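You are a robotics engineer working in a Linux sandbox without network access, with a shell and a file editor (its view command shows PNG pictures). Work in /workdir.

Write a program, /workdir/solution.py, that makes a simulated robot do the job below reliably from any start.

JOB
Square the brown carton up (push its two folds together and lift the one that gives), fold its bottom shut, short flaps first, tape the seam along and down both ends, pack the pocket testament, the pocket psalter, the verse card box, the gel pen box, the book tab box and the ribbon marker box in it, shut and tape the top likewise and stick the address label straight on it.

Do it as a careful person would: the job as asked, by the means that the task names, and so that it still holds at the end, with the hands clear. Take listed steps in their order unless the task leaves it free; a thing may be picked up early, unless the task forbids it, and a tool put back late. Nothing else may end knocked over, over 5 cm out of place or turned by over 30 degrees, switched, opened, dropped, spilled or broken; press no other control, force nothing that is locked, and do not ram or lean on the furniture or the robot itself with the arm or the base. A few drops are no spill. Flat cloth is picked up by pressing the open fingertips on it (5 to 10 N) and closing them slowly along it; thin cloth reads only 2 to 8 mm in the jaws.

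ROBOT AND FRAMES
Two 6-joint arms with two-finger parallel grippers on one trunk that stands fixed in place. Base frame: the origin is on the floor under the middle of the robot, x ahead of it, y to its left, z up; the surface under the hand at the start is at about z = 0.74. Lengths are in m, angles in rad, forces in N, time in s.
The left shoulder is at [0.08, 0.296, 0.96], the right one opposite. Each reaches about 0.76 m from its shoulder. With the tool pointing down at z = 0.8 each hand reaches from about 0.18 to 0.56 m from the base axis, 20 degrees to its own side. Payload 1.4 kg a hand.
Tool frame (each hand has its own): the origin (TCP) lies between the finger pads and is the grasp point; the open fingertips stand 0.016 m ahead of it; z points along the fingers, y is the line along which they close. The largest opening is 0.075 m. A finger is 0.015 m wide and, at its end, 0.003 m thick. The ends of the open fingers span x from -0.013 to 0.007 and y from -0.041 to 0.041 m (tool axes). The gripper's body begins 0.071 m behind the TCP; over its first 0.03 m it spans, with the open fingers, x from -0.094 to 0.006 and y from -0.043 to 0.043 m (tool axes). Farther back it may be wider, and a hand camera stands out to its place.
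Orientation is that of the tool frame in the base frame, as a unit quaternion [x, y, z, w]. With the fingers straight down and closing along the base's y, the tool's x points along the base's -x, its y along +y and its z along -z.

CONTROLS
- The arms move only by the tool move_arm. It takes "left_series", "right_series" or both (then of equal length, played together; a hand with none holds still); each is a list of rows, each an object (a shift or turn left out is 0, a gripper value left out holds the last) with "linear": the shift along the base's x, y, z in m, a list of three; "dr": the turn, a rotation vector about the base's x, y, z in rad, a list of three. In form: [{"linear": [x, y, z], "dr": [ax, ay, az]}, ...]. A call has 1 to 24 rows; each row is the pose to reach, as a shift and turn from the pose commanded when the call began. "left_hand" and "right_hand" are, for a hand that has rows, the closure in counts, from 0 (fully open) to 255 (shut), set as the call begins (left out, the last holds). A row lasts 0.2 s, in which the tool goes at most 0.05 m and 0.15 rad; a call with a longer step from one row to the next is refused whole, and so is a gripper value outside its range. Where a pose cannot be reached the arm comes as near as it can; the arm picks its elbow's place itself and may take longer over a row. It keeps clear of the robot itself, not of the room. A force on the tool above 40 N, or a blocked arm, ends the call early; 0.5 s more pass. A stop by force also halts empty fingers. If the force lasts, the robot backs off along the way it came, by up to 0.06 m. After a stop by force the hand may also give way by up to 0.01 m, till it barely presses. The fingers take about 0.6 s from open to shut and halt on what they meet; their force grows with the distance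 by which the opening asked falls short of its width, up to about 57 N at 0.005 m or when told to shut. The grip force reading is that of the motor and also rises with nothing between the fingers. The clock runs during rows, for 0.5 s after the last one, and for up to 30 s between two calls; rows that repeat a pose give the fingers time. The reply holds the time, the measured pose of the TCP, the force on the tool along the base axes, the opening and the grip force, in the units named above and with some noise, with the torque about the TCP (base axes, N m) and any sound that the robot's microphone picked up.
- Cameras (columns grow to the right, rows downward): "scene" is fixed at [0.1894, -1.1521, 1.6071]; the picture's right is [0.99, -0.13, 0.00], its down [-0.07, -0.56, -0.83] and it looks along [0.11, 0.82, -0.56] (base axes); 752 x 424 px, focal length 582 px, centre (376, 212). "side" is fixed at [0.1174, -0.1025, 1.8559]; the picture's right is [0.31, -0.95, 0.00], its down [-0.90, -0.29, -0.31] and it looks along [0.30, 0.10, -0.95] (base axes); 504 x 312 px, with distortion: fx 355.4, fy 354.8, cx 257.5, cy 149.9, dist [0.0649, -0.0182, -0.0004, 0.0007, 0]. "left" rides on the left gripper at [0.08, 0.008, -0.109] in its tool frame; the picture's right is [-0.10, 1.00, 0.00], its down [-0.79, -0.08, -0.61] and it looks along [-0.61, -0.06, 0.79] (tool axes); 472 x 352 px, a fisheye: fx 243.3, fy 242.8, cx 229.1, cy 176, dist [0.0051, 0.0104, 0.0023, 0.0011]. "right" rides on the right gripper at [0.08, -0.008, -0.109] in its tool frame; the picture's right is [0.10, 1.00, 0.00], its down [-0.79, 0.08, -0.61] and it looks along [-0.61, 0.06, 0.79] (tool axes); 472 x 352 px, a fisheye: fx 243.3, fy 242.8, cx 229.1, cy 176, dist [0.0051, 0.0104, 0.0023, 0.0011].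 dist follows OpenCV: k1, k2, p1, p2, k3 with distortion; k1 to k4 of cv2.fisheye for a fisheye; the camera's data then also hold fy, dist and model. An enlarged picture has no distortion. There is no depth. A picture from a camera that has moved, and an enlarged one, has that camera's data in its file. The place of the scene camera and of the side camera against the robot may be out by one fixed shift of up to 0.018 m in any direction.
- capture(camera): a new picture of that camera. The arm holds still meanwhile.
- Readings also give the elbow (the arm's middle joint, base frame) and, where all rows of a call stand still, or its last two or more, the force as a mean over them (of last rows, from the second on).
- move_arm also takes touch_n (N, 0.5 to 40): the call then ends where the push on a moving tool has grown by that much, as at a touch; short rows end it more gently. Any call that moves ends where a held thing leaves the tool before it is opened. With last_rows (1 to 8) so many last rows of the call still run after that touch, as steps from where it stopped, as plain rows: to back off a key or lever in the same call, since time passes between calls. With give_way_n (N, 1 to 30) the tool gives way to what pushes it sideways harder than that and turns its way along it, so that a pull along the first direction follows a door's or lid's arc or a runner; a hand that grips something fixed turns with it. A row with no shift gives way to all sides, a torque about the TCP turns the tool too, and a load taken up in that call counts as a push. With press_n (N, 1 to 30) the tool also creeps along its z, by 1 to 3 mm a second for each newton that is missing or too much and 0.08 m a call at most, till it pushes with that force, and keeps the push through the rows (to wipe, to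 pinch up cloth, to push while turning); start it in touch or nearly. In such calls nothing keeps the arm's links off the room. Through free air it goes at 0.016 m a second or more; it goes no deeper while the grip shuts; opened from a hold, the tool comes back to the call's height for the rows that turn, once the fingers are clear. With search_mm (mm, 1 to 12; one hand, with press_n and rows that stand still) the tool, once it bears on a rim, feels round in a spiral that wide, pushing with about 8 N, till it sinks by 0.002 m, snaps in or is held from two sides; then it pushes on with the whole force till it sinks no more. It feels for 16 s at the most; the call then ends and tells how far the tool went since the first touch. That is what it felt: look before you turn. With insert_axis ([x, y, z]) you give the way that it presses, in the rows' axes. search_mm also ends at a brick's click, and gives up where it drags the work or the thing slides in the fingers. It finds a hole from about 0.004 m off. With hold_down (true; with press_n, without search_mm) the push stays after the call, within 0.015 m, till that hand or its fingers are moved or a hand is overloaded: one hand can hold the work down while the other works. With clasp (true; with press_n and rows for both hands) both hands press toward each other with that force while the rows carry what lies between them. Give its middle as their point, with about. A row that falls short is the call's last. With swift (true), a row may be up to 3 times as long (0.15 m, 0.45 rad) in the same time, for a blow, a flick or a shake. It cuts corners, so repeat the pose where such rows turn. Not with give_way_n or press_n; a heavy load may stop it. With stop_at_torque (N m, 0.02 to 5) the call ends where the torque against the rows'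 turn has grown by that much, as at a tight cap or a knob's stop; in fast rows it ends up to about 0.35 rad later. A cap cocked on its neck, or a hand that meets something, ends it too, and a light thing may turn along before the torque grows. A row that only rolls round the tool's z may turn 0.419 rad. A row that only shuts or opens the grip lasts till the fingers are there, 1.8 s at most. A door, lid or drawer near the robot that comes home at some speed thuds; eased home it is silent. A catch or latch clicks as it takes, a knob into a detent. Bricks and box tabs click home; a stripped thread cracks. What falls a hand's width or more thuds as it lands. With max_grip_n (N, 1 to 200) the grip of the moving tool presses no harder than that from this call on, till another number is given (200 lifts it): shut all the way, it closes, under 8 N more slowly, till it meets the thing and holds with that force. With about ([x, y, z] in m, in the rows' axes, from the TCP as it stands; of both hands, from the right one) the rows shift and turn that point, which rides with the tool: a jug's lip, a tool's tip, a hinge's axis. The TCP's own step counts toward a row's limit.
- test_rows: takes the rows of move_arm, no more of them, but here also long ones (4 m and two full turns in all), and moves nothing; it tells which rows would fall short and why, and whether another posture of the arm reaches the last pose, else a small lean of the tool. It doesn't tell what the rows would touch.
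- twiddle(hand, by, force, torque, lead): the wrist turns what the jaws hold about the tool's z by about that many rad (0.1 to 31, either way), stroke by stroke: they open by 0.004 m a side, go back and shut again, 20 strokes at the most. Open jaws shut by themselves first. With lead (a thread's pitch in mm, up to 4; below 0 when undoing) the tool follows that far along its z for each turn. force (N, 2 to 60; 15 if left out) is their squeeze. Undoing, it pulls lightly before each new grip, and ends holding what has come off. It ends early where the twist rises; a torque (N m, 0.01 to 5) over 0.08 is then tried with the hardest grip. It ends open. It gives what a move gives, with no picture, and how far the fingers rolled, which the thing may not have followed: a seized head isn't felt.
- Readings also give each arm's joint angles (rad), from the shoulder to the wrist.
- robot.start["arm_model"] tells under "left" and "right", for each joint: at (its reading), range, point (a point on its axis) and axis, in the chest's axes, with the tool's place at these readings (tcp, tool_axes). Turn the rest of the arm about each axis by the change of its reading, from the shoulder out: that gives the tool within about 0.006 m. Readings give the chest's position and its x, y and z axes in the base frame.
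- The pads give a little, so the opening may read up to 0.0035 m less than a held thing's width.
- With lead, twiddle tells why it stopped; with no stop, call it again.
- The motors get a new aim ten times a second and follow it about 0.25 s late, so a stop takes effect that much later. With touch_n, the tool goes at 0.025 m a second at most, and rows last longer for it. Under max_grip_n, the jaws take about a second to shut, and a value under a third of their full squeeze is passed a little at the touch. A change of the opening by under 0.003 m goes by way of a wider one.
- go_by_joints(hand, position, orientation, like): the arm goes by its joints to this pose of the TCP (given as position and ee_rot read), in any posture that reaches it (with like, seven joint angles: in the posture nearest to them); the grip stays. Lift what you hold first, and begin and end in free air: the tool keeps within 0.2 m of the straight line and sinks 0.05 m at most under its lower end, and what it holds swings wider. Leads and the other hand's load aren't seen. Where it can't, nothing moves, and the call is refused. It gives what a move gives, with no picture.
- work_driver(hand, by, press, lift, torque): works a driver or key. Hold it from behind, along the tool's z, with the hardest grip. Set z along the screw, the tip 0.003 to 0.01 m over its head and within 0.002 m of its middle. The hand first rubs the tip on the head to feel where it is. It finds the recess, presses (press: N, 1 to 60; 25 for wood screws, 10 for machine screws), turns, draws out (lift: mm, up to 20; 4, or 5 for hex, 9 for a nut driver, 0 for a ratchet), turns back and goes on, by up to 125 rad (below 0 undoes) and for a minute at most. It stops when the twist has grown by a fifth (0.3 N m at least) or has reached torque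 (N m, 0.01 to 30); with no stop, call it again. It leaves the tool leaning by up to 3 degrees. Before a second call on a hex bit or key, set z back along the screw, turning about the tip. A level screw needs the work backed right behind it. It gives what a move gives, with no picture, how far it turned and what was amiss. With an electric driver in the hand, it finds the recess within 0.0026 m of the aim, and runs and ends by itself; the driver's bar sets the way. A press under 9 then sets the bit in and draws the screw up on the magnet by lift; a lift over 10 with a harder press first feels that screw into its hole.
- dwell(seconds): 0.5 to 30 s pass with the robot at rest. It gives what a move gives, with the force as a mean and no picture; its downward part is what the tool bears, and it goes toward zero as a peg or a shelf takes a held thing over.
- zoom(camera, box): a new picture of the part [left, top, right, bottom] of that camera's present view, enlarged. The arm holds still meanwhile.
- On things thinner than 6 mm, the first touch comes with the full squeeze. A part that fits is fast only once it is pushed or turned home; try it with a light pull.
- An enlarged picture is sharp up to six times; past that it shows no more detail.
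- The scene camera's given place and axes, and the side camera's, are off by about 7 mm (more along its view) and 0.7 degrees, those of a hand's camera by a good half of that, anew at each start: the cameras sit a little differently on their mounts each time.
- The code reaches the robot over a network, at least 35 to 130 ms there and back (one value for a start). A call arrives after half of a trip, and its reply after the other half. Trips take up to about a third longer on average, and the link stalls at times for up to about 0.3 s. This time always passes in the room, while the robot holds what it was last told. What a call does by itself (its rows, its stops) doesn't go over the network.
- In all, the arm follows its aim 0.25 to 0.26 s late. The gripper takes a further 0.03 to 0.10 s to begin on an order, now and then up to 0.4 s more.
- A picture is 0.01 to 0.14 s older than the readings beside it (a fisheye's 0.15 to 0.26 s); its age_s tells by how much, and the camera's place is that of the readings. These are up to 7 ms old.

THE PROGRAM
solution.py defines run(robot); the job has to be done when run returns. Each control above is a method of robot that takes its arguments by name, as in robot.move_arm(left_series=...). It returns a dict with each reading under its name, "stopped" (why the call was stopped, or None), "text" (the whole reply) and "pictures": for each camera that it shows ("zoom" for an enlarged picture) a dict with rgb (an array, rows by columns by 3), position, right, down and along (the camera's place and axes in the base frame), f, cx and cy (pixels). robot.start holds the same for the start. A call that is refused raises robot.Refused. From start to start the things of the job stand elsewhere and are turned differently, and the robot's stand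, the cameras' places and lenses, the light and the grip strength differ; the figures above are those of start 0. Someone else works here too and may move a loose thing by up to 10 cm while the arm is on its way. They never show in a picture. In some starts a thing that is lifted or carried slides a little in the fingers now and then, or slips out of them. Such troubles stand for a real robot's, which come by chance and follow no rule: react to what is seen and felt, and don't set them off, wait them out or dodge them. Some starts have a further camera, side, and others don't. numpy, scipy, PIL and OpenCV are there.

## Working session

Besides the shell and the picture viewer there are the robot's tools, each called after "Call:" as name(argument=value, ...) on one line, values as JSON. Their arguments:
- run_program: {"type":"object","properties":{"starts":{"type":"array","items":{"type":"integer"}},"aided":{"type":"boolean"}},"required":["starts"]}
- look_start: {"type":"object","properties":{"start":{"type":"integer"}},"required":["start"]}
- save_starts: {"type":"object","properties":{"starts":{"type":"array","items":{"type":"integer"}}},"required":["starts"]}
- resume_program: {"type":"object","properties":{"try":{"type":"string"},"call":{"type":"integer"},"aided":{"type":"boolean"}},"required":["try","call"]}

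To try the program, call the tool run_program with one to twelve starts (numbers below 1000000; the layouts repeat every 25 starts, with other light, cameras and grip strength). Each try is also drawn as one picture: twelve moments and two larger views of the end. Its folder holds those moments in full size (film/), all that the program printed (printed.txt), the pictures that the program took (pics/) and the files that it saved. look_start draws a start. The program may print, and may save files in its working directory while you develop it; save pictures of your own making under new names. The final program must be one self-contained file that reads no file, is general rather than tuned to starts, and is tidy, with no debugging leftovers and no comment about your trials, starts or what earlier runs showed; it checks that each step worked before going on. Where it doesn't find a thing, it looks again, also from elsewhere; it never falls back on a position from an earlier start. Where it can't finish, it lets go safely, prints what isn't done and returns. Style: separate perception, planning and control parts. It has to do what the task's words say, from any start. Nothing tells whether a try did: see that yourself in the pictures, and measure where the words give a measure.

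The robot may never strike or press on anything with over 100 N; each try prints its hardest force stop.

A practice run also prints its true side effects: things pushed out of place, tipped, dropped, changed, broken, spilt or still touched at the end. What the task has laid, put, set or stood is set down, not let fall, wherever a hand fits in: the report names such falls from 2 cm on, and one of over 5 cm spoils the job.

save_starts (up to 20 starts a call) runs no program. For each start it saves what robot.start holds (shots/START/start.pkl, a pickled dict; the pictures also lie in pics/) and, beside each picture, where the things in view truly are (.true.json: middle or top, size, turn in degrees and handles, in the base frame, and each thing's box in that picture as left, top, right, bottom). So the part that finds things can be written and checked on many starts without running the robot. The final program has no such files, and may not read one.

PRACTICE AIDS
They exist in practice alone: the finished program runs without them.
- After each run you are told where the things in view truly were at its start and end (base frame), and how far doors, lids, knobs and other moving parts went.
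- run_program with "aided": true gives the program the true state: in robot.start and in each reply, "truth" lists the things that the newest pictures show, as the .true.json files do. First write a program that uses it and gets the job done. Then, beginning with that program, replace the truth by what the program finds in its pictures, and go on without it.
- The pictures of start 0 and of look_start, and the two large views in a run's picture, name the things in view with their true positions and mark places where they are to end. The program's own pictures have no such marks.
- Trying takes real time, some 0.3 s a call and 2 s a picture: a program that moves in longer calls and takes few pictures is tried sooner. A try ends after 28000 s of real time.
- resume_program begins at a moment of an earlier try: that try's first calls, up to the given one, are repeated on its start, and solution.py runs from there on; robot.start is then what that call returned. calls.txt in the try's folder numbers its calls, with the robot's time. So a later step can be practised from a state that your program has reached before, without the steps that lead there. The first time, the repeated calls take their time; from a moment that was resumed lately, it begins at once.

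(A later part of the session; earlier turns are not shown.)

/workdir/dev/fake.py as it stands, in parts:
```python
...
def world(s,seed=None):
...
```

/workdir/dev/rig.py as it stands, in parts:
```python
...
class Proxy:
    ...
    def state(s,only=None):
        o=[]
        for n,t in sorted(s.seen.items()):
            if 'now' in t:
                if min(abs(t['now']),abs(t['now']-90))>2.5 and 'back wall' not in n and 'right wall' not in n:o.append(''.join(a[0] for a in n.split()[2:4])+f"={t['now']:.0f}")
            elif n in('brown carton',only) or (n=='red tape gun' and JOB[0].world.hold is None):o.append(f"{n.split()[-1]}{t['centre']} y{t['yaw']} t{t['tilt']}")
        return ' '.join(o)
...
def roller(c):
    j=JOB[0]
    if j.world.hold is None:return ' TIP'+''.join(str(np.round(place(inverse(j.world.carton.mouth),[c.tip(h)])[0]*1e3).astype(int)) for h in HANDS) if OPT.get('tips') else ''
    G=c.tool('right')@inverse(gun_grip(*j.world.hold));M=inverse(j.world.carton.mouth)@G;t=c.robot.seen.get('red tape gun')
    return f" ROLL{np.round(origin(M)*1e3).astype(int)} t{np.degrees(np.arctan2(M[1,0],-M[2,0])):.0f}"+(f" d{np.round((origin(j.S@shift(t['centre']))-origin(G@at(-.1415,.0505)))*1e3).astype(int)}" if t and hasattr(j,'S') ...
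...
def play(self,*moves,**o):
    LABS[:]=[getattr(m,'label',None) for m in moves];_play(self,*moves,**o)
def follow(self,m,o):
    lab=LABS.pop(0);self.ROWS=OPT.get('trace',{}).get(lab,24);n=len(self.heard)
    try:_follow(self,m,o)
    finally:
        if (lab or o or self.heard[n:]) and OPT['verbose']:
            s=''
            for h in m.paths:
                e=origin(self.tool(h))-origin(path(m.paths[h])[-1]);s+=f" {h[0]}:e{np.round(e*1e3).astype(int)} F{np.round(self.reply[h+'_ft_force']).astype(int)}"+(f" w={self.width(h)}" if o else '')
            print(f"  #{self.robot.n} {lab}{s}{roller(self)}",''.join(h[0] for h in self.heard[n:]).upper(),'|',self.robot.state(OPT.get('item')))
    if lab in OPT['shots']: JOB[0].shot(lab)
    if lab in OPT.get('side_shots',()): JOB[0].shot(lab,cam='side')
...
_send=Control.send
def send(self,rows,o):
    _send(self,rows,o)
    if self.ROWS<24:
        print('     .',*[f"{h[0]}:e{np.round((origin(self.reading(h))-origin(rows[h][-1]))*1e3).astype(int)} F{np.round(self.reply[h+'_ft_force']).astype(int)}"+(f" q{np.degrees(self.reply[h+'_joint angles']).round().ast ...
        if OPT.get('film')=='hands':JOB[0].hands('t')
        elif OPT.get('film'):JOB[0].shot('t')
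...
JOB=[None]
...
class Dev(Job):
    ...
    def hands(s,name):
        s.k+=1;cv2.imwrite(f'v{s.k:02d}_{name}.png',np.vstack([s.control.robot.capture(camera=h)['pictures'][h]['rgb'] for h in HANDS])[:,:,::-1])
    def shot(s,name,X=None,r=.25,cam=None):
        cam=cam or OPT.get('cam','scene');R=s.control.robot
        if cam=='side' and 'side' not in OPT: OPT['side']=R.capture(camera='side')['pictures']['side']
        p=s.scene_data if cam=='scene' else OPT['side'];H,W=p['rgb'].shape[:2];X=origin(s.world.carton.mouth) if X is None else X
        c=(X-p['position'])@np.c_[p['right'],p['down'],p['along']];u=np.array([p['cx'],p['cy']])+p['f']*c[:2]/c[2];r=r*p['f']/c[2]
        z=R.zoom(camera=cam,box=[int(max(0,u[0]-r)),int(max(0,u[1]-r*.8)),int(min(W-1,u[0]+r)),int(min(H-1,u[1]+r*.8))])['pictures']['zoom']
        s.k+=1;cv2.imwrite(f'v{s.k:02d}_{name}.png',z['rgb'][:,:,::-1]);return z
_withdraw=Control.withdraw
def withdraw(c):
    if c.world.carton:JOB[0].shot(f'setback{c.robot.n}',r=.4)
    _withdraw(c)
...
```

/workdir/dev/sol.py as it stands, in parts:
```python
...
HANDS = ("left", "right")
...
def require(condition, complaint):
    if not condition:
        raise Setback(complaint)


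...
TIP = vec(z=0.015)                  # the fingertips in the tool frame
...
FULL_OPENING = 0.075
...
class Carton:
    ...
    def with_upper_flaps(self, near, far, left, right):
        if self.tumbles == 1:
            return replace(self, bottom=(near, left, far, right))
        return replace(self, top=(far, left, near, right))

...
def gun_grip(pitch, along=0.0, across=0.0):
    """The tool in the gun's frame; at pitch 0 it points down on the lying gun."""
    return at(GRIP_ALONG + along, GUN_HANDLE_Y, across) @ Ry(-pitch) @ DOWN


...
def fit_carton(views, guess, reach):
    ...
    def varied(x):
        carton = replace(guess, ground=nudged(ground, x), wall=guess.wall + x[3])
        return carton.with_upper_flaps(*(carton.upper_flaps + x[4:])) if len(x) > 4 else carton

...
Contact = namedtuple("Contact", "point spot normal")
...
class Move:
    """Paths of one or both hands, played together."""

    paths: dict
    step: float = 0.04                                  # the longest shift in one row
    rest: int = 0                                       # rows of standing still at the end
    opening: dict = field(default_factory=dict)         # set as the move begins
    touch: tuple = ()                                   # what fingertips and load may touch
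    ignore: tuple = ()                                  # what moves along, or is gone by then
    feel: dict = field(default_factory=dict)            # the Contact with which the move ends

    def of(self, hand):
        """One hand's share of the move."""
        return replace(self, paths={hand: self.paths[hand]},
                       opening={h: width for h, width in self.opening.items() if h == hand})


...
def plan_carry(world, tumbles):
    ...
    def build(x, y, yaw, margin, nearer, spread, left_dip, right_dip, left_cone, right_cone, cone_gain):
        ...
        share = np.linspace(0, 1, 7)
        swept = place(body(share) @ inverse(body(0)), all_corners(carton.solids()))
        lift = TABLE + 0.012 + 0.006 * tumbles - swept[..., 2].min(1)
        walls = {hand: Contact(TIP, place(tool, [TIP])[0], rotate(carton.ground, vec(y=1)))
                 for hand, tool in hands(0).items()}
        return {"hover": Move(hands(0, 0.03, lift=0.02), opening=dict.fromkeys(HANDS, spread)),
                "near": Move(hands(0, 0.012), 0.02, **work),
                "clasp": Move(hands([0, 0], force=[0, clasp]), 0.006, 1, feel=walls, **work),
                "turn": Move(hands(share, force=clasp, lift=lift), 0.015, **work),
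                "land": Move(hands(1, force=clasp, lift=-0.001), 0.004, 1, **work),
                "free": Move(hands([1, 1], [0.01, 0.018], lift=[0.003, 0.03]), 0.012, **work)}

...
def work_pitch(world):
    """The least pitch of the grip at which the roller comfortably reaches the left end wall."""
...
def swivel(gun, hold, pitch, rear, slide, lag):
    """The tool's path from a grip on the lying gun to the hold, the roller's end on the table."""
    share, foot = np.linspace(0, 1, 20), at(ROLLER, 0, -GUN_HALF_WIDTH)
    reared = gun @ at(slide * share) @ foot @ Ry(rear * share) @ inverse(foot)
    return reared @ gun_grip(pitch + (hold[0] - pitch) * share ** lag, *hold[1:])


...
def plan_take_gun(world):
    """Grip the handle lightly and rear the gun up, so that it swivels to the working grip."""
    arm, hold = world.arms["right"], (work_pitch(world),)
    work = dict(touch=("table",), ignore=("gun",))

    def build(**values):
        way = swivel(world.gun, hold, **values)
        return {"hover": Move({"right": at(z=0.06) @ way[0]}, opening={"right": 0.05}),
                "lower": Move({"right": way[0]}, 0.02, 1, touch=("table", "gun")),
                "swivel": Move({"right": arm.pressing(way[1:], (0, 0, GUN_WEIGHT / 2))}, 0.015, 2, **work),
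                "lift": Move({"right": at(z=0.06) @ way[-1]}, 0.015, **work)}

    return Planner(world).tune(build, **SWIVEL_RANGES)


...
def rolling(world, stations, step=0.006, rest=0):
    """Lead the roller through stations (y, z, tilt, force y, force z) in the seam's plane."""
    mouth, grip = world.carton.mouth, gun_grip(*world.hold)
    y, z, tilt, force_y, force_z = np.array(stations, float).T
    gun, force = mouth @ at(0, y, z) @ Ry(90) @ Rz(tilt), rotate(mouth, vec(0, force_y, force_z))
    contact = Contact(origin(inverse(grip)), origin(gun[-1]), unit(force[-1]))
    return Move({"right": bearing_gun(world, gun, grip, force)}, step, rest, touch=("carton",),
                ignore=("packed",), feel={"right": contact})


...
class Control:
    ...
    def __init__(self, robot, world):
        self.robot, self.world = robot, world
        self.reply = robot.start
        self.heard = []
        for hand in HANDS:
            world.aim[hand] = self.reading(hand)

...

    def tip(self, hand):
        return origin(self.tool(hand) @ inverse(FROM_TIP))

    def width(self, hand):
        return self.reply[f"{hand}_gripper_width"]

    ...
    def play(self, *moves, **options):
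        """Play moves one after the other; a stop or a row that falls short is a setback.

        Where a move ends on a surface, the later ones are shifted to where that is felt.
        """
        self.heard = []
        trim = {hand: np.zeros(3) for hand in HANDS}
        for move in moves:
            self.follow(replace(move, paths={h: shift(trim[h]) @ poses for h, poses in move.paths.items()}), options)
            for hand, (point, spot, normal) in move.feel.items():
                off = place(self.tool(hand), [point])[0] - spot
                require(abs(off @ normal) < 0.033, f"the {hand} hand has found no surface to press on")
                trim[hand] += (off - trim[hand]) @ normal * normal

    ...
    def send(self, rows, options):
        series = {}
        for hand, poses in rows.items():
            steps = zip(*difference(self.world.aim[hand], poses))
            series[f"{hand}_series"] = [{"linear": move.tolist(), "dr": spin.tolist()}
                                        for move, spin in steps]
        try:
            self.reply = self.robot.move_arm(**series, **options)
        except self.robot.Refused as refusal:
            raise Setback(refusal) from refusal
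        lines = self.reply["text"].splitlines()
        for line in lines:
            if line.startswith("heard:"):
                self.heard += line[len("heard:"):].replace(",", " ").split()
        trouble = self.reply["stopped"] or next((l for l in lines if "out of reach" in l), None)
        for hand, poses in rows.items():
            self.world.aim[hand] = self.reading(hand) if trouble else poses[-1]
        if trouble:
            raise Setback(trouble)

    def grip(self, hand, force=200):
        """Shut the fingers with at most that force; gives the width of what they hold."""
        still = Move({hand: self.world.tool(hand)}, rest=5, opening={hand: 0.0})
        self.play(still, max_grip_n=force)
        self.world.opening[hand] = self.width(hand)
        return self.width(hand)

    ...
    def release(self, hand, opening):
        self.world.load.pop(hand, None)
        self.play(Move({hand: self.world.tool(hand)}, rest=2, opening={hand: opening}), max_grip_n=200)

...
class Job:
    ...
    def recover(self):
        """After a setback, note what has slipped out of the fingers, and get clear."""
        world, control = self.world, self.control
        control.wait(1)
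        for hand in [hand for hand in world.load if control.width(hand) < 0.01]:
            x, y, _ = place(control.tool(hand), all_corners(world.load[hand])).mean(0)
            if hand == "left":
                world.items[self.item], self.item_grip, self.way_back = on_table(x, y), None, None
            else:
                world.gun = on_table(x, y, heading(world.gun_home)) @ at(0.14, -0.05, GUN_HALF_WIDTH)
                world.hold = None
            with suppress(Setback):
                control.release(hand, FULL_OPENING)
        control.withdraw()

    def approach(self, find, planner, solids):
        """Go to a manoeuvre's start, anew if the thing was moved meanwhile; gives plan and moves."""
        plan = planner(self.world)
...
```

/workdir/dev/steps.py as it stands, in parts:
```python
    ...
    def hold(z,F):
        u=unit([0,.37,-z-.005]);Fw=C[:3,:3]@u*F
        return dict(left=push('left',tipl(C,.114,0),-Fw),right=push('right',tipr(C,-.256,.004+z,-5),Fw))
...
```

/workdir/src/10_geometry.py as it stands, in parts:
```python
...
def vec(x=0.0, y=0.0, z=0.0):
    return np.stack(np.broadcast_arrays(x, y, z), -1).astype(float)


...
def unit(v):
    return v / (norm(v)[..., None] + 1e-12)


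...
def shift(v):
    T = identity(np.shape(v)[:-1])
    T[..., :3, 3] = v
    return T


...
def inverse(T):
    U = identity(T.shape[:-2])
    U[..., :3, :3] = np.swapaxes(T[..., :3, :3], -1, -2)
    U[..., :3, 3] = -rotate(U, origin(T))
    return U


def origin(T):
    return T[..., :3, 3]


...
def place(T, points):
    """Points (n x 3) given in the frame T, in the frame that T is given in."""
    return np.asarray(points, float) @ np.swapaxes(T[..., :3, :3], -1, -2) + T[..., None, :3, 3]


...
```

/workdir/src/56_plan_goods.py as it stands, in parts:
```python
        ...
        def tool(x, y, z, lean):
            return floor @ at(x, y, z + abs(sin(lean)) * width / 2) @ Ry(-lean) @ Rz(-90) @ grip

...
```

View /workdir/view/a.png

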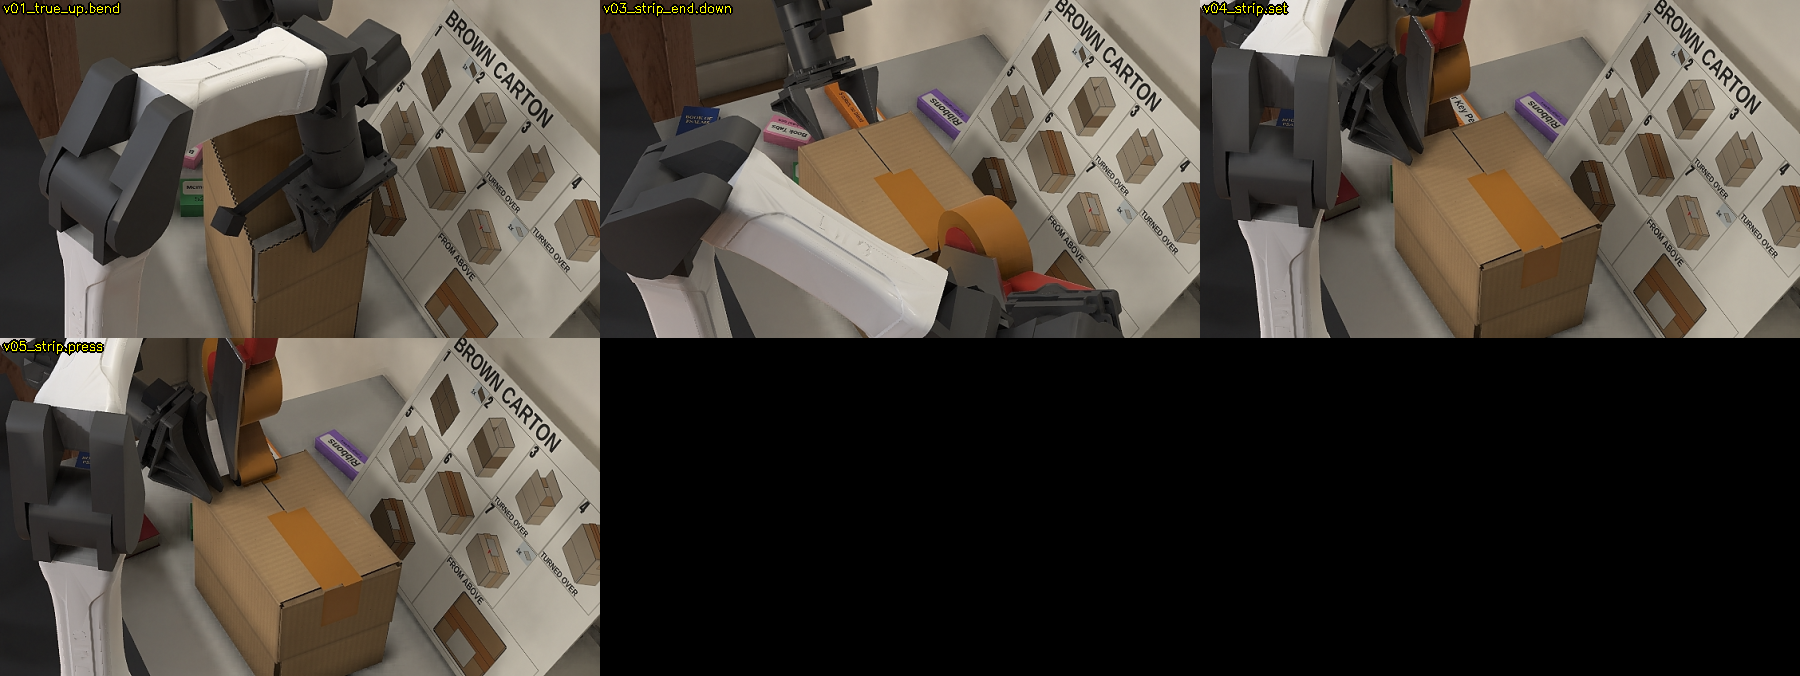

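```bash
cd /workdir
tools/ed <<'E'
sub('54',"""    return reared @ gun_grip(pitch + (hold[0] - pitch) * share ** lag, *hold[1:])""","""    return reared @ gun_grip(pitch + (hold[0] - pitch) * share ** lag, hold[1], hold[2] * share)""")
sub('54',"""(work_pitch(world),)
""","""(work_pitch(world), 0, 0)
""")
sub('54',"""    contact = Contact(origin(inverse(grip)), origin(gun[-1]), unit(force[-1]))
""","""    feel = {"right": Contact(origin(inverse(grip)), origin(gun[-1]), unit(force[-1]))} if force[-1].any() else {}
""")
sub('54',"""feel={"right": contact})""","""feel=feel)""")
sub('50',"""# the Contact with which the move ends""","""# pressing hands -> the Contact at the end, or None""")
cut('60',"        Where a move ends on a surface","    def follow(",'''        As long as a hand presses on a surface, its moves are shifted to where that was last felt.
        """
        trim = {}
        for move in moves:
            trim = {hand: trim.get(hand, vec()) * (hand in move.feel) for hand in move.paths}
            self.follow(replace(move, paths={h: shift(trim[h]) @ poses for h, poses in move.paths.items()}), options)
            for hand, contact in move.feel.items():
                if contact:
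                    off = place(self.tool(hand), [contact.point])[0] - contact.spot
                    require(abs(off @ contact.normal) < 0.033, f"the {hand} hand has found nothing to press on")
                    trim[hand] += (off - trim[hand]) @ contact.normal * contact.normal

''')
sub('60',"        self.heard = []\n","")
sub('60',"""        for line in lines:
            if line.startswith("heard:"):
                self.heard += line[len("heard:"):].replace(",", " ").split()
""","")
cut('60',"    def tip(self","    def width(","")
sub('52',"lift=lift), 0.015, **work)","lift=lift), 0.015, feel=dict.fromkeys(HANDS), **work)")
sub('52',"lift=-0.001), 0.004, 1, **work)","lift=-0.001), 0.004, 1, feel=dict.fromkeys(HANDS), **work)")
sub('42',"carton.with_upper_flaps(*(carton.upper_flaps + x[4:]))","carton.with_upper_flaps(*np.minimum(carton.upper_flaps + x[4:], 95))")
sub('dev/rig.py',"c.tip(h)","place(c.tool(h),[TIP])[0]")
sub('dev/rig.py',"for m in moves];_play","for m in moves];self.heard=[];_play")
sub('dev/rig.py',"""    _send(self,rows,o)
""","""    try:_send(self,rows,o)
    finally:self.heard+=[x for l in self.reply['text'].splitlines() if l.startswith('heard:') for x in l[6:].replace(',',' ').split()]
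""")
sub('dev/rig.py',"f'v{s.k:02d}_{name}.png',z","f'v{s.k:02d}_{name}.png'.replace(' ',''),z")
E
cat src/56_plan_goods.py; grep -n "^def \|^class " src/10_geometry.py src/40_perception.py | cut -d: -f3 | tr '\n' ' '
```

```text
# ======================================================================================
# Planning: the goods and the label
# ======================================================================================

# The goods in the order of packing, each with the x of its pile at the carton's right end.
PILES = {"pocket testament": -0.030, "gel pen box": 0.036, "pocket psalter": -0.030,
         "ribbon marker box": 0.036, "verse card box": -0.030, "book tab box": 0.036}
PILE_Y = -0.052
FLOOR = 0.008                       # the carton's floor over the table
TIP_HEIGHT = 0.008                  # of the fingertips over the underside of what they hold


def pile_height(world, name):
    """How high the goods in the carton reach over its floor where that item is to lie."""
    spot = [(PILES[name], PILE_Y, 0)]
    tops = [berth[2, 3] + ITEMS[other][2] for other, berth in world.packed.items()
            if np.all(np.abs(place(inverse(berth), spot)[0, :2]) < np.array(ITEMS[other][:2]) / 2 + 0.015)]
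    return max(tops, default=FLOOR) - FLOOR


def item_grip(name, pitch, roll):
    """The tool in the item's frame, leaning so that hand and camera fit into the carton."""
    along = max(0.012, ITEMS[name][0] / 2 - 0.035)
    return at(along, 0, TIP_HEIGHT) @ Rx(roll) @ Ry(-pitch) @ DOWN @ FROM_TIP


def plan_pick(world, name, rounds=60):
    planner, opening = Planner(world), min(FULL_OPENING, ITEMS[name][1] + 0.022)
    work = dict(touch=("table", *world.items), ignore=(name,))

    def tuned(ground):
        def build(pitch, roll):
            tool = ground @ item_grip(name, pitch, roll)
            return {"hover": Move({"left": at(z=0.05) @ tool}, opening={"left": opening}),
                    "lower": Move({"left": tool}, 0.015, 1, **work)}

        return planner.tune(build, rounds, pitch=(35, 30, 40), roll=(0, -4, 4))

    return max((tuned(world.items[name] @ Rz(yaw)) for yaw in (0, 180)), key=lambda plan: plan.room)


def within_reach(world, name):
    return plan_pick(world, name).room > 0.3


def drag_goal(world, name):
    """The nearest place with a free way to it at which an item can be picked up, or None."""
    ground = world.items[name]
    others = [s for key, group in world.obstacles().items() if key not in (name, "table") for s in group]
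    balls, radii = filling_balls(item_solids(name, ground))
    needed = min(0.008, gaps(balls, radii, others).min() - 0.001)
    for length in np.arange(0.03, 0.26, 0.025):
        for bearing in range(0, 360, 20):
            way = length * vec(cos(bearing), sin(bearing))
            goal = shift(way) @ ground
            inward = way @ (vec(0.46, 0.28, TABLE) - origin(ground)) > 0
            swept = balls + np.linspace(0, way, 12)[:, None]
            if inward and gaps(swept, radii, others).min() >= needed:
                if plan_pick(replace(world, items={**world.items, name: goal}), name, 0).room > 0.9:
                    return shift(way + 0.006 * unit(way)) @ ground
    return None


def next_item(world):
    """An item that can be picked up or drawn near, if possible one for the lower pile."""
    names = sorted((name for name in PILES if name in world.items),
                   key=lambda name: round(pile_height(world, name) / 0.022))
    return next((name for name in names if within_reach(world, name) or drag_goal(world, name) is not None),
                names[0])


def plan_drag(world, name, goal):
    """Hook the fingertips behind an item and draw it over the table."""
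    ground, arm = world.items[name], world.arms["left"]
    way = origin(goal) - origin(ground)
    sides = [ground @ Rz(90 * k) @ at(ITEMS[name][k % 2] / 2) for k in range(4)]
    side = min(sides, key=lambda side: side[:3, 0] @ way)
    work = dict(touch=("table", *world.items), ignore=(name,))

    def build(pitch, yaw, roll):
        def fingers(pull, z, force):
            tool = (shift(pull * unit(way)) @ side @ at(0.014, 0, z) @ Rz(yaw) @ Ry(-pitch) @ DOWN @ Rz(roll)
                    @ FROM_TIP)
            return {"left": arm.pressing(tool, vec(z=-force))}

        length = norm(way) + 0.008
        return {"hover": Move(fingers(0, 0.06, 0), opening={"left": 0.022 * max(cos(2 * roll), 0)}),
                "hook": Move(fingers(0, 0.008, 1), 0.01, 1, **work),
                "draw": Move(fingers(length, 0.008, 1.5), 0.01, 1, **work),
                "free": Move(fingers(length - 0.005, 0.06, 0), 0.015, **work)}

    return Planner(world).tune(build, 400, pitch=(30, 0, 66), yaw=(0, -60, 60), roll=(0, -110, 110))


def plan_stow(world, name, grip):
    """Lower the held item on its pile, the hand leaning away from the nearer long wall."""
    length, width = ITEMS[name][:2]
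    pile_x = PILES[name]
    height = pile_height(world, name)
    floor = world.carton.ground @ at(z=FLOOR + height)
    nearest_end = length / 2 - HALF_LENGTH + 0.008
    inside = dict(touch=("carton", "table", "packed"))

    def build(y, lean, entry_x, entry_y, entry_lean):
        def tool(x, y, z, lean):
            return floor @ at(x, y, z + abs(sin(lean)) * width / 2) @ Ry(-lean) @ Rz(-90) @ grip

        lean *= np.sign(pile_x)
        rim = 2 * LONG_HINGE + FLAP - height
        way = blend(tool(entry_x, y + entry_y, rim + 0.025, entry_lean), tool(pile_x, y, 0.03, lean),
                    np.linspace(0, 1, 9))
        return {"hover": Move({"left": way[0]}, **inside),
                "enter": Move({"left": way[1:]}, 0.02, **inside),
                "land": Move({"left": tool(pile_x, y, 0.002, lean)}, 0.007, 1, **inside),
                "free": Move({"left": way[::-1]}, 0.03, opening={"left": width + 0.007}, **inside)}

    plan = Planner(world).tune(build, y=(max(PILE_Y, nearest_end), nearest_end, -0.02), lean=(10, 0, 18),
                               entry_x=(pile_x / 3, -0.03, 0.03), entry_y=(0.005, 0, 0.04),
                               entry_lean=(5, -10, 25))
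    return plan, at(pile_x, plan.values["y"], FLOOR + height) @ Rz(90)


def label_spot(world):
    """The middle of the long flap that is better to reach."""
    mouth = world.carton.mouth
    return mouth @ at(0.039 * np.sign(0.4 - mouth[0, 3]))


def laying(world, yaw, back, z):
    """The right hand, which holds the label with that yaw, over the label's spot."""
    return {"right": label_spot(world) @ at(0, -0.03 - np.asarray(back), z) @ Rx(-32 / cos(yaw)) @ Rz(yaw)
            @ Rx(90) @ DOWN @ FROM_TIP}


def plan_peel(world):
    """Pinch the label's free end, one finger over and one under it, and lift it off."""
    work = dict(touch=("feeder", "carton"))

    def build(pitch, yaw):
        def pinch(x, z):
            return {"right": world.feeder @ at(-0.03) @ Rz(yaw) @ at(x, 0, z) @ Ry(pitch - 90)
                    @ Rz(-90) @ DOWN @ FROM_TIP}

        return {"hover": Move(pinch(-0.04, 0.04), opening={"right": 0.031}),
                "enter": Move(pinch([-0.04, 0], 0), 0.01, 2, **work),
                "peel": Move(pinch([0, 0.01, 0, 0], [0.02, 0.045, 0.08, 0.13]), 0.006, **work),
                "later": Move(laying(world, yaw, [0, 0.055], [0.09, 0.045]), **work)}

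    planner = Planner(world)
    plans = (planner.tune(build, pitch=(30, 25, 48), yaw=(0, *yaws)) for yaws in ((-40, 0), (0, 40)))
    return max(plans, key=lambda plan: plan.room)


def plan_label(world, yaw):
    """Lay the label along a long flap, far end first; the left hand presses it on."""
    spot, left, lay = label_spot(world), world.arms["left"], partial(laying, world, yaw)
    work = dict(touch=("carton",))
    away = plan_stand_back(world, "right").moves["hover"]

    def build(lean, forward):
        def press(along, z, force):
            tool = spot @ at(0, along, z) @ Rz(forward) @ Rx(-lean) @ Rz(-90) @ DOWN @ FROM_TIP
            return left.pressing(tool, vec(z=-np.asarray(force)))

        dabs = [press(along, [0.015, 0.004, 0.015], [0, 8, 0]) for along in (0.015, -0.01, -0.035)]
        return {"hover": Move({**lay(-0.015, 0.09), "left": press(0.13, 0.06, 0)},
                              opening={"left": 0.036}),
                "lay": Move(lay([-0.015, -0.005, 0], [0.045, 0.025, 0.005]), 0.007, 1, **work),
                "press": Move({"left": press(0.038, [0.03, 0.004], [0, 8])}, 0.01, 1, **work),
                "open": Move(lay(0, 0.016), rest=3, opening={"right": 0.025}, **work),
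                "out": Move(lay([0.045, 0.055], [0.025, 0.045]), 0.008, **work),
                "away": away,
                "dab": Move({"left": path(press(0.038, 0.015, 0), *dabs)}, 0.008, **work),
                "free": Move({"left": press(0, 0.06, 0)}, **work)}

    return Planner(world).tune(build, lean=(45, 30, 60), forward=(0, -10, 30))
def vec(x=0.0, y=0.0, z=0.0) def norm(v) def unit(v) def identity(shape) def shift(v) def at(x=0.0, y=0.0, z=0.0) def turn(axis, degrees) def Rx(degrees) def Ry(degrees) def Rz(degrees) def sin(degrees) def cos(degrees) def twist(x) def inverse(T) def origin(T) def rotate(T, v) def place(T, points) def difference(A, B) def blend(A, B, share) def heading(T) def on_table(x, y, yaw=0.0) def path(*poses) def subdivide(paths, step, spin) def tool_reading(reply, hand) def camera_reading(picture) class Camera def grey_of(chroma, light, guess) class View def cover_print(strong, tinged) def sample(image, pixels) 
```

```bash
cd /workdir && tools/ed <<'E'
sub('70',"""                control.release(hand, FULL_OPENING)
        control.withdraw()""","""                control.release(hand, FULL_OPENING)
        if world.hold is not None:
            with suppress(Setback):
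                control.grip("right")
        control.withdraw()""")
sub('dev/rig.py',"""    if lab in OPT['shots']""","""    if lab in OPT.get('hand_shots',()): JOB[0].hands(lab)
    if lab in OPT['shots']""")
sub('dev/rig.py',"""elif n in('brown carton',only) or""","""elif n in('brown carton',only) or (n=='address label' and len(JOB[0].world.packed)==6 and JOB[0].world.hold is None) or""")
E
tools/dryall 21 4 1 22; tools/sol "tries=3,hand_shots=('peel.enter','peel.peel','label.lay','label.press','label.out')"
```

```text
1 [0.411 0.121] strip1.hold:l.free=-0.19(cam/stand) carry2.free:r.joint=-0.00 drag60 BABAAB
4 [0.387 0.07 ] carry2.free:r.free=-0.43(body/gun) drag35 drag85 peel3.enter:r.free=-0.22(body/stand) label3.lay:r.work=-0.20(body/carton) ABABAB
21 [0.411 0.115] carry2.free:r.free=-0.24(body/gun) drag160 ABABAB
22 [ 0.498 -0.058] drag110 drag85 ABABAB
```

```bash
cd /workdir && tools/ed <<'E'
sub('52',"nearer=(0.015 * (carton.tumbles == 2), -0.012, 0.026)","nearer=(0.022 * (carton.tumbles == 2), -0.012, 0.03)")
sub('52',"Move(hands([1, 1], [0.01, 0.018], lift=[0.003, 0.03]), 0.012, **work)","Move(hands([1, 1], [0.009, 0.018], lift=[0.006, 0.035]), 0.012, **work)")
sub('52',"""    y = np.clip(np.clip(WORK_Y, *world.zone[2:]) + 0.015 * slack, *world.zone[2:])""","""    y = np.clip(np.clip(WORK_Y, *world.zone[2:]) + (0, 0.015, 0.03) * slack, *world.zone[2:])""")
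sub('52',"right_cone=(35, 25, 46), cone_gain","right_cone=(42 if carton.tumbles == 2 else 35, 25, 46), cone_gain")
E
ONLY=carry tools/dryall 13 1 4 0 21 12;  tools/sol "tries=3,hand_shots=('peel.enter','peel.peel','label.lay','label.press','label.out')"; tools/bak pre078
```

```text
0 [0.335 0.068] [0.79 m26 s45] [1.01 m25 s51] [0.62 m26 s42] 
1 [0.411 0.121] [0.71 m23 s46] [0.96 m26 s50] [0.05 m35 s40] 
4 [0.387 0.07 ] [0.89 m28 s49] [1.24 m26 s50] [0.08 m23 s40] 
12 [0.389 0.088] crack0.lower:r.free=-0.22(finger/gun) [0.75 m24 s48] [1.15 m26 s50] carry2.free:r.joint=-0.18 [-0.18 m29 s44] 
13 [0.395 0.111] raise0.brace:l.free=-0.14(finger/box) [0.80 m23 s47] [0.99 m28 s51] [0.89 m23 s41] 
21 [0.411 0.115] [0.79 m26 s47] [0.96 m26 s51] [0.40 m25 s40] 
```

Call:
run_program(starts=[300,301,302,305,307,309,312,313,315,317,321,322], aided=true)

```text
start 300: the program ran to its end; ended at 655 s after 285 calls; force stops 0; side effects: none; picture: runs/078_start300/film.png
truly, at the start (base frame, m): brown carton middle [0.335, 0.068, 0.742], turned -89.0 degrees; pocket testament middle [0.429, 0.295, 0.752], turned -42.0 degrees; brown carton inside top [0.291, 0.067, 0.818], turned -89.0 degrees; pocket psalter middle [0.28, 0.268, 0.749], turned -76.0 degrees; verse card box middle [0.634, 0.263, 0.752], turned 147.0 degrees; gel pen box middle [0.544, 0.258, 0.751], turned 179.0 degrees; book tab box middle [0.257, 0.363, 0.75], turned -42.0 degrees; ribbon marker box middle [0.612, 0.388, 0.75], turned -90.0 degrees; address label middle [0.327, -0.439, 0.815], turned -94.0 degrees; brown carton back bottom flap middle [0.249, -0.083, 0.751], turned to 0.0 degrees (shut 90.0, open 0.0); brown carton back wall middle [0.338, -0.082, 0.751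], turned to 178.0 degrees (shut 90.0, open 0.0); brown carton front bottom flap middle [0.247, 0.067, 0.742], turned to 0.0 degrees (shut 90.0, open 0.0); brown carton right bottom flap middle [0.254, -0.118, 0.744], turned to -0.0 degrees (shut 90.0, open 0.0); brown carton left bottom flap middle [0.25, 0.102, 0.748], turned to 0.0 degrees (shut 90.0, open 0.0); brown carton right wall middle [0.339, -0.117, 0.744], turned to 2.0 degrees (shut 90.0, open 0.0); brown carton left wall middle [0.335, 0.103, 0.748], turned to 2.0 degrees (shut 90.0, open 0.0)
truly, at the end (base frame, m): brown carton middle [0.315, -0.017, 0.866], turned -86.0 degrees; pocket testament middle [0.429, 0.295, 0.752], turned -42.0 degrees; brown carton inside top [0.392, -0.012, 0.911], turned -86.0 degrees; pocket psalter middle [0.28, 0.268, 0.749], turned -76.0 degrees; verse card box middle [0.634, 0.263, 0.752], turned 147.0 degrees; gel pen box middle [0.544, 0.258, 0.751], turned 179.0 degrees; book tab box middle [0.257, 0.363, 0.75], turned -42.0 degrees; ribbon marker box middle [0.612, 0.388, 0.75], turned -90.0 degrees; address label middle [0.327, -0.439, 0.815], turned -94.0 degrees; brown carton right bottom flap middle [0.398, -0.088, 0.913], turned to 89.9 degrees (shut 90.0, open 0.0); brown carton left bottom flap middle [0.386, 0.059, 0.913], turned to 90.3 degrees (shut 90.0, open 0.0); brown carton front bottom flap middle [0.353, -0.014, 0.917], turned to 90.2 degrees (shut 90.0, open 0.0); brown carton right wall middle [0.4, -0.126, 0.866], turned to 87.6 degrees (shut 90.0, open 0.0); brown carton left wall middle [0.385, 0.097, 0.866], turned to 87.6 degrees (shut 90.0, open 0.0); brown carton back bottom flap middle [0.431, -0.015, 0.917], turned to 90.2 degrees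 (shut 90.0, open 0.0); brown carton back wall middle [0.469, -0.013, 0.866], turned to 92.4 degrees (shut 90.0, open 0.0)
truly, parts that move: brown carton back bottom flap turns from 90 (shut) to 0 (open) degrees: 0 at the start, 0 to 90.4 on the way, 90.2 at the end; brown carton back wall turns from 90 (shut) to 0 (open) degrees: 178 at the start, 45 to 178 on the way, 92.4 at the end; brown carton front bottom flap turns from 90 (shut) to 0 (open) degrees: 0 at the start, 0 to 90.3 on the way, 90.2 at the end; brown carton right bottom flap turns from 90 (shut) to 0 (open) degrees: -0 at the start, -0 to 151.5 on the way, 89.9 at the end; brown carton left bottom flap turns from 90 (shut) to 0 (open) degrees: 0 at the start, 0 to 152.4 on the way, 90.3 at the end; brown carton right wall turns from 90 (shut) to 0 (open) degrees: 2 at the start, 2 to 135.1 on the way, 87.6 at the end; brown carton left wall turns from 90 (shut) to 0 (open) degrees: 2 at the start, 2 to 109.8 on the way, 87.6 at the end; brown carton left top flap turns from 90 (shut) to 0 (open) degrees: 0 at the start, 0 to 3.3 on the way, 1.1 at the end

start 301: the program ran to its end; ended at 997 s after 422 calls; force stops 1, the hardest at 42 N; side effects: none; picture: runs/078_start301/film.png
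truly, at the start (base frame, m): brown carton middle [0.411, 0.121, 0.742], turned -100.0 degrees; pocket testament middle [0.297, 0.305, 0.752], turned -87.0 degrees; brown carton inside top [0.367, 0.129, 0.818], turned -100.0 degrees; pocket psalter middle [0.307, 0.424, 0.749], turned 6.0 degrees; verse card box middle [0.419, 0.305, 0.752], turned -92.0 degrees; gel pen box middle [0.519, 0.345, 0.751], turned 179.0 degrees; book tab box middle [0.392, 0.42, 0.75], turned 166.0 degrees; ribbon marker box middle [0.605, 0.354, 0.75], turned 163.0 degrees; address label middle [0.335, -0.375, 0.815], turned -90.0 degrees; brown carton back bottom flap middle [0.297, -0.011, 0.751], turned to 0.0 degrees (shut 90.0, open 0.0); brown carton back wall middle [0.385, -0.027, 0.751], turned to 178.0 degrees (shut 90.0, open 0.0); brown carton front bottom flap middle [0.324, 0.136, 0.742], turned to 0.0 degrees (shut 90.0, open 0.0); brown carton left bottom flap middle [0.334, 0.17, 0.748], turned to 0.0 degrees (shut 90.0, open 0.0); brown carton back top flap middle [0.472, -0.042, 0.751], turned to 0.0 degrees (shut 90.0, open 0.0); brown carton left wall middle [0.417, 0.155, 0.748], turned to 2.0 degrees (shut 90.0, open 0.0); brown carton front top flap middle [0.498, 0.105, 0.742], turned to 0.0 degrees (shut 90.0, open 0.0)
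truly, at the end (base frame, m): brown carton middle [0.352, 0.054, 0.895], turned -88.0 degrees; pocket testament middle [0.297, 0.305, 0.752], turned -87.0 degrees; brown carton inside top [0.396, 0.055, 0.819], turned -88.0 degrees; pocket psalter middle [0.307, 0.424, 0.749], turned 6.0 degrees; verse card box middle [0.419, 0.305, 0.752], turned -92.0 degrees; gel pen box middle [0.519, 0.345, 0.751], turned 179.0 degrees; book tab box middle [0.392, 0.42, 0.75], turned 166.0 degrees; ribbon marker box middle [0.605, 0.354, 0.75], turned 163.0 degrees; address label middle [0.335, -0.375, 0.815], turned -90.0 degrees; brown carton front top flap middle [0.263, 0.051, 0.895], turned to 0.3 degrees (shut 90.0, open 0.0); brown carton right top flap middle [0.27, -0.063, 0.819], turned to 0.7 degrees (shut 90.0, open 0.0); brown carton left top flap middle [0.263, 0.159, 0.818], turned to 1.4 degrees (shut 90.0, open 0.0); brown carton right wall middle [0.355, -0.061, 0.819], turned to 87.7 degrees (shut 90.0, open 0.0); brown carton left wall middle [0.348, 0.163, 0.818], turned to 87.7 degrees (shut 90.0, open 0.0); brown carton front bottom flap middle [0.402, 0.055, 0.857], turned to 90.2 degrees (shut 90.0, open 0.0); brown carton left bottom flap middle [0.396, 0.126, 0.82], turned to 89.9 degrees (shut 90.0, open 0.0)
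truly, parts that move: brown carton back bottom flap turns from 90 (shut) to 0 (open) degrees: 0 at the start, 0 to 90.4 on the way, 89.9 at the end; brown carton back wall turns from 90 (shut) to 0 (open) degrees: 178 at the start, 45 to 178 on the way, 92.3 at the end; brown carton front bottom flap turns from 90 (shut) to 0 (open) degrees: 0 at the start, 0 to 90.4 on the way, 90.2 at the end; brown carton left bottom flap turns from 90 (shut) to 0 (open) degrees: 0 at the start, 0 to 151.1 on the way, 89.9 at the end; brown carton back top flap turns from 90 (shut) to 0 (open) degrees: 0 at the start, 0 to 1.2 on the way, 1.2 at the end; brown carton left wall turns from 90 (shut) to 0 (open) degrees: 2 at the start, 2 to 110.9 on the way, 87.7 at the end; brown carton front top flap turns from 90 (shut) to 0 (open) degrees: 0 at the start, -0.2 to 1.4 on the way, 0.3 at the end; brown carton right wall turns from 90 (shut) to 0 (open) degrees: 2 at the start, 2 to 135.1 on the way, 87.7 at the end

start 302: the program ran to its end; ended at 1908 s after 875 calls; force stops 0; side effects: none; picture: runs/078_start302/film.png
truly, at the start (base frame, m): brown carton middle [0.424, 0.054, 0.742], turned -81.0 degrees; pocket testament middle [0.356, 0.241, 0.752], turned -110.0 degrees; brown carton inside top [0.38, 0.047, 0.818], turned -81.0 degrees; pocket psalter middle [0.368, 0.376, 0.749], turned -19.0 degrees; verse card box middle [0.54, 0.312, 0.752], turned -97.0 degrees; gel pen box middle [0.662, 0.327, 0.751], turned -8.0 degrees; book tab box middle [0.481, 0.404, 0.75], turned 71.0 degrees; ribbon marker box middle [0.476, 0.24, 0.75], turned -83.0 degrees; address label middle [0.394, -0.435, 0.815], turned -97.0 degrees; brown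 carton front bottom flap middle [0.336, 0.04, 0.742], turned to 0.0 degrees (shut 90.0, open 0.0); brown carton left bottom flap middle [0.335, 0.076, 0.748], turned to 0.0 degrees (shut 90.0, open 0.0); brown carton back bottom flap middle [0.36, -0.108, 0.751], turned to 0.0 degrees (shut 90.0, open 0.0); brown carton right bottom flap middle [0.369, -0.142, 0.744], turned to -0.0 degrees (shut 90.0, open 0.0); brown carton left wall middle [0.418, 0.089, 0.748], turned to 2.0 degrees (shut 90.0, open 0.0); brown carton back wall middle [0.447, -0.094, 0.751], turned to 178.0 degrees (shut 90.0, open 0.0); brown carton right wall middle [0.453, -0.129, 0.744], turned to 2.0 degrees (shut 90.0, open 0.0)
truly, at the end (base frame, m): brown carton middle [0.507, -0.031, 0.792], turned -86.0 degrees; pocket testament middle [0.408, -0.094, 0.759], turned -176.0 degrees; brown carton inside top [0.43, -0.036, 0.748], turned -86.0 degrees; pocket psalter middle [0.404, -0.094, 0.78], turned -176.0 degrees; verse card box middle [0.401, -0.094, 0.801], turned -175.0 degrees; gel pen box middle [0.471, -0.034, 0.786], turned 179.0 degrees; book tab box middle [0.476, -0.099, 0.777], turned -1.0 degrees; ribbon marker box middle [0.471, -0.086, 0.757], turned 180.0 degrees; address label middle [0.391, -0.036, 0.845], turned 3.0 degrees; brown carton back top flap middle [0.392, -0.036, 0.843], turned to 90.3 degrees (shut 90.0, open 0.0); brown carton left top flap middle [0.425, 0.039, 0.839], turned to 90.0 degrees (shut 90.0, open 0.0); brown carton front top flap middle [0.469, -0.033, 0.843], turned to 90.2 degrees (shut 90.0, open 0.0); brown carton back wall middle [0.354, -0.038, 0.792], turned to 89.2 degrees (shut 90.0, open 0.0); brown carton right top flap middle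 [0.435, -0.108, 0.839], turned to 90.0 degrees (shut 90.0, open 0.0); brown carton left wall middle [0.423, 0.077, 0.792], turned to 90.8 degrees (shut 90.0, open 0.0); brown carton right wall middle [0.437, -0.146, 0.792], turned to 90.8 degrees (shut 90.0, open 0.0)
truly, parts that move: brown carton front bottom flap turns from 90 (shut) to 0 (open) degrees: 0 at the start, -1.5 to 90.6 on the way, 90 at the end; brown carton left bottom flap turns from 90 (shut) to 0 (open) degrees: 0 at the start, 0 to 155.2 on the way, 89.7 at the end; brown carton back bottom flap turns from 90 (shut) to 0 (open) degrees: 0 at the start, -1.5 to 90.5 on the way, 90 at the end; brown carton right bottom flap turns from 90 (shut) to 0 (open) degrees: -0 at the start, -0 to 151.7 on the way, 89.7 at the end; brown carton left wall turns from 90 (shut) to 0 (open) degrees: 2 at the start, 2 to 115.6 on the way, 90.8 at the end; brown carton back wall turns from 90 (shut) to 0 (open) degrees: 178 at the start, 45 to 178 on the way, 89.2 at the end; brown carton right wall turns from 90 (shut) to 0 (open) degrees: 2 at the start, 2 to 135.1 on the way, 90.8 at the end; brown carton left top flap turns from 90 (shut) to 0 (open) degrees: 0 at the start, 0 to 148.9 on the way, 90 at the end

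start 305: the program ran to its end; ended at 788 s after 336 calls; force stops 0; side effects: none; picture: runs/078_start305/film.png
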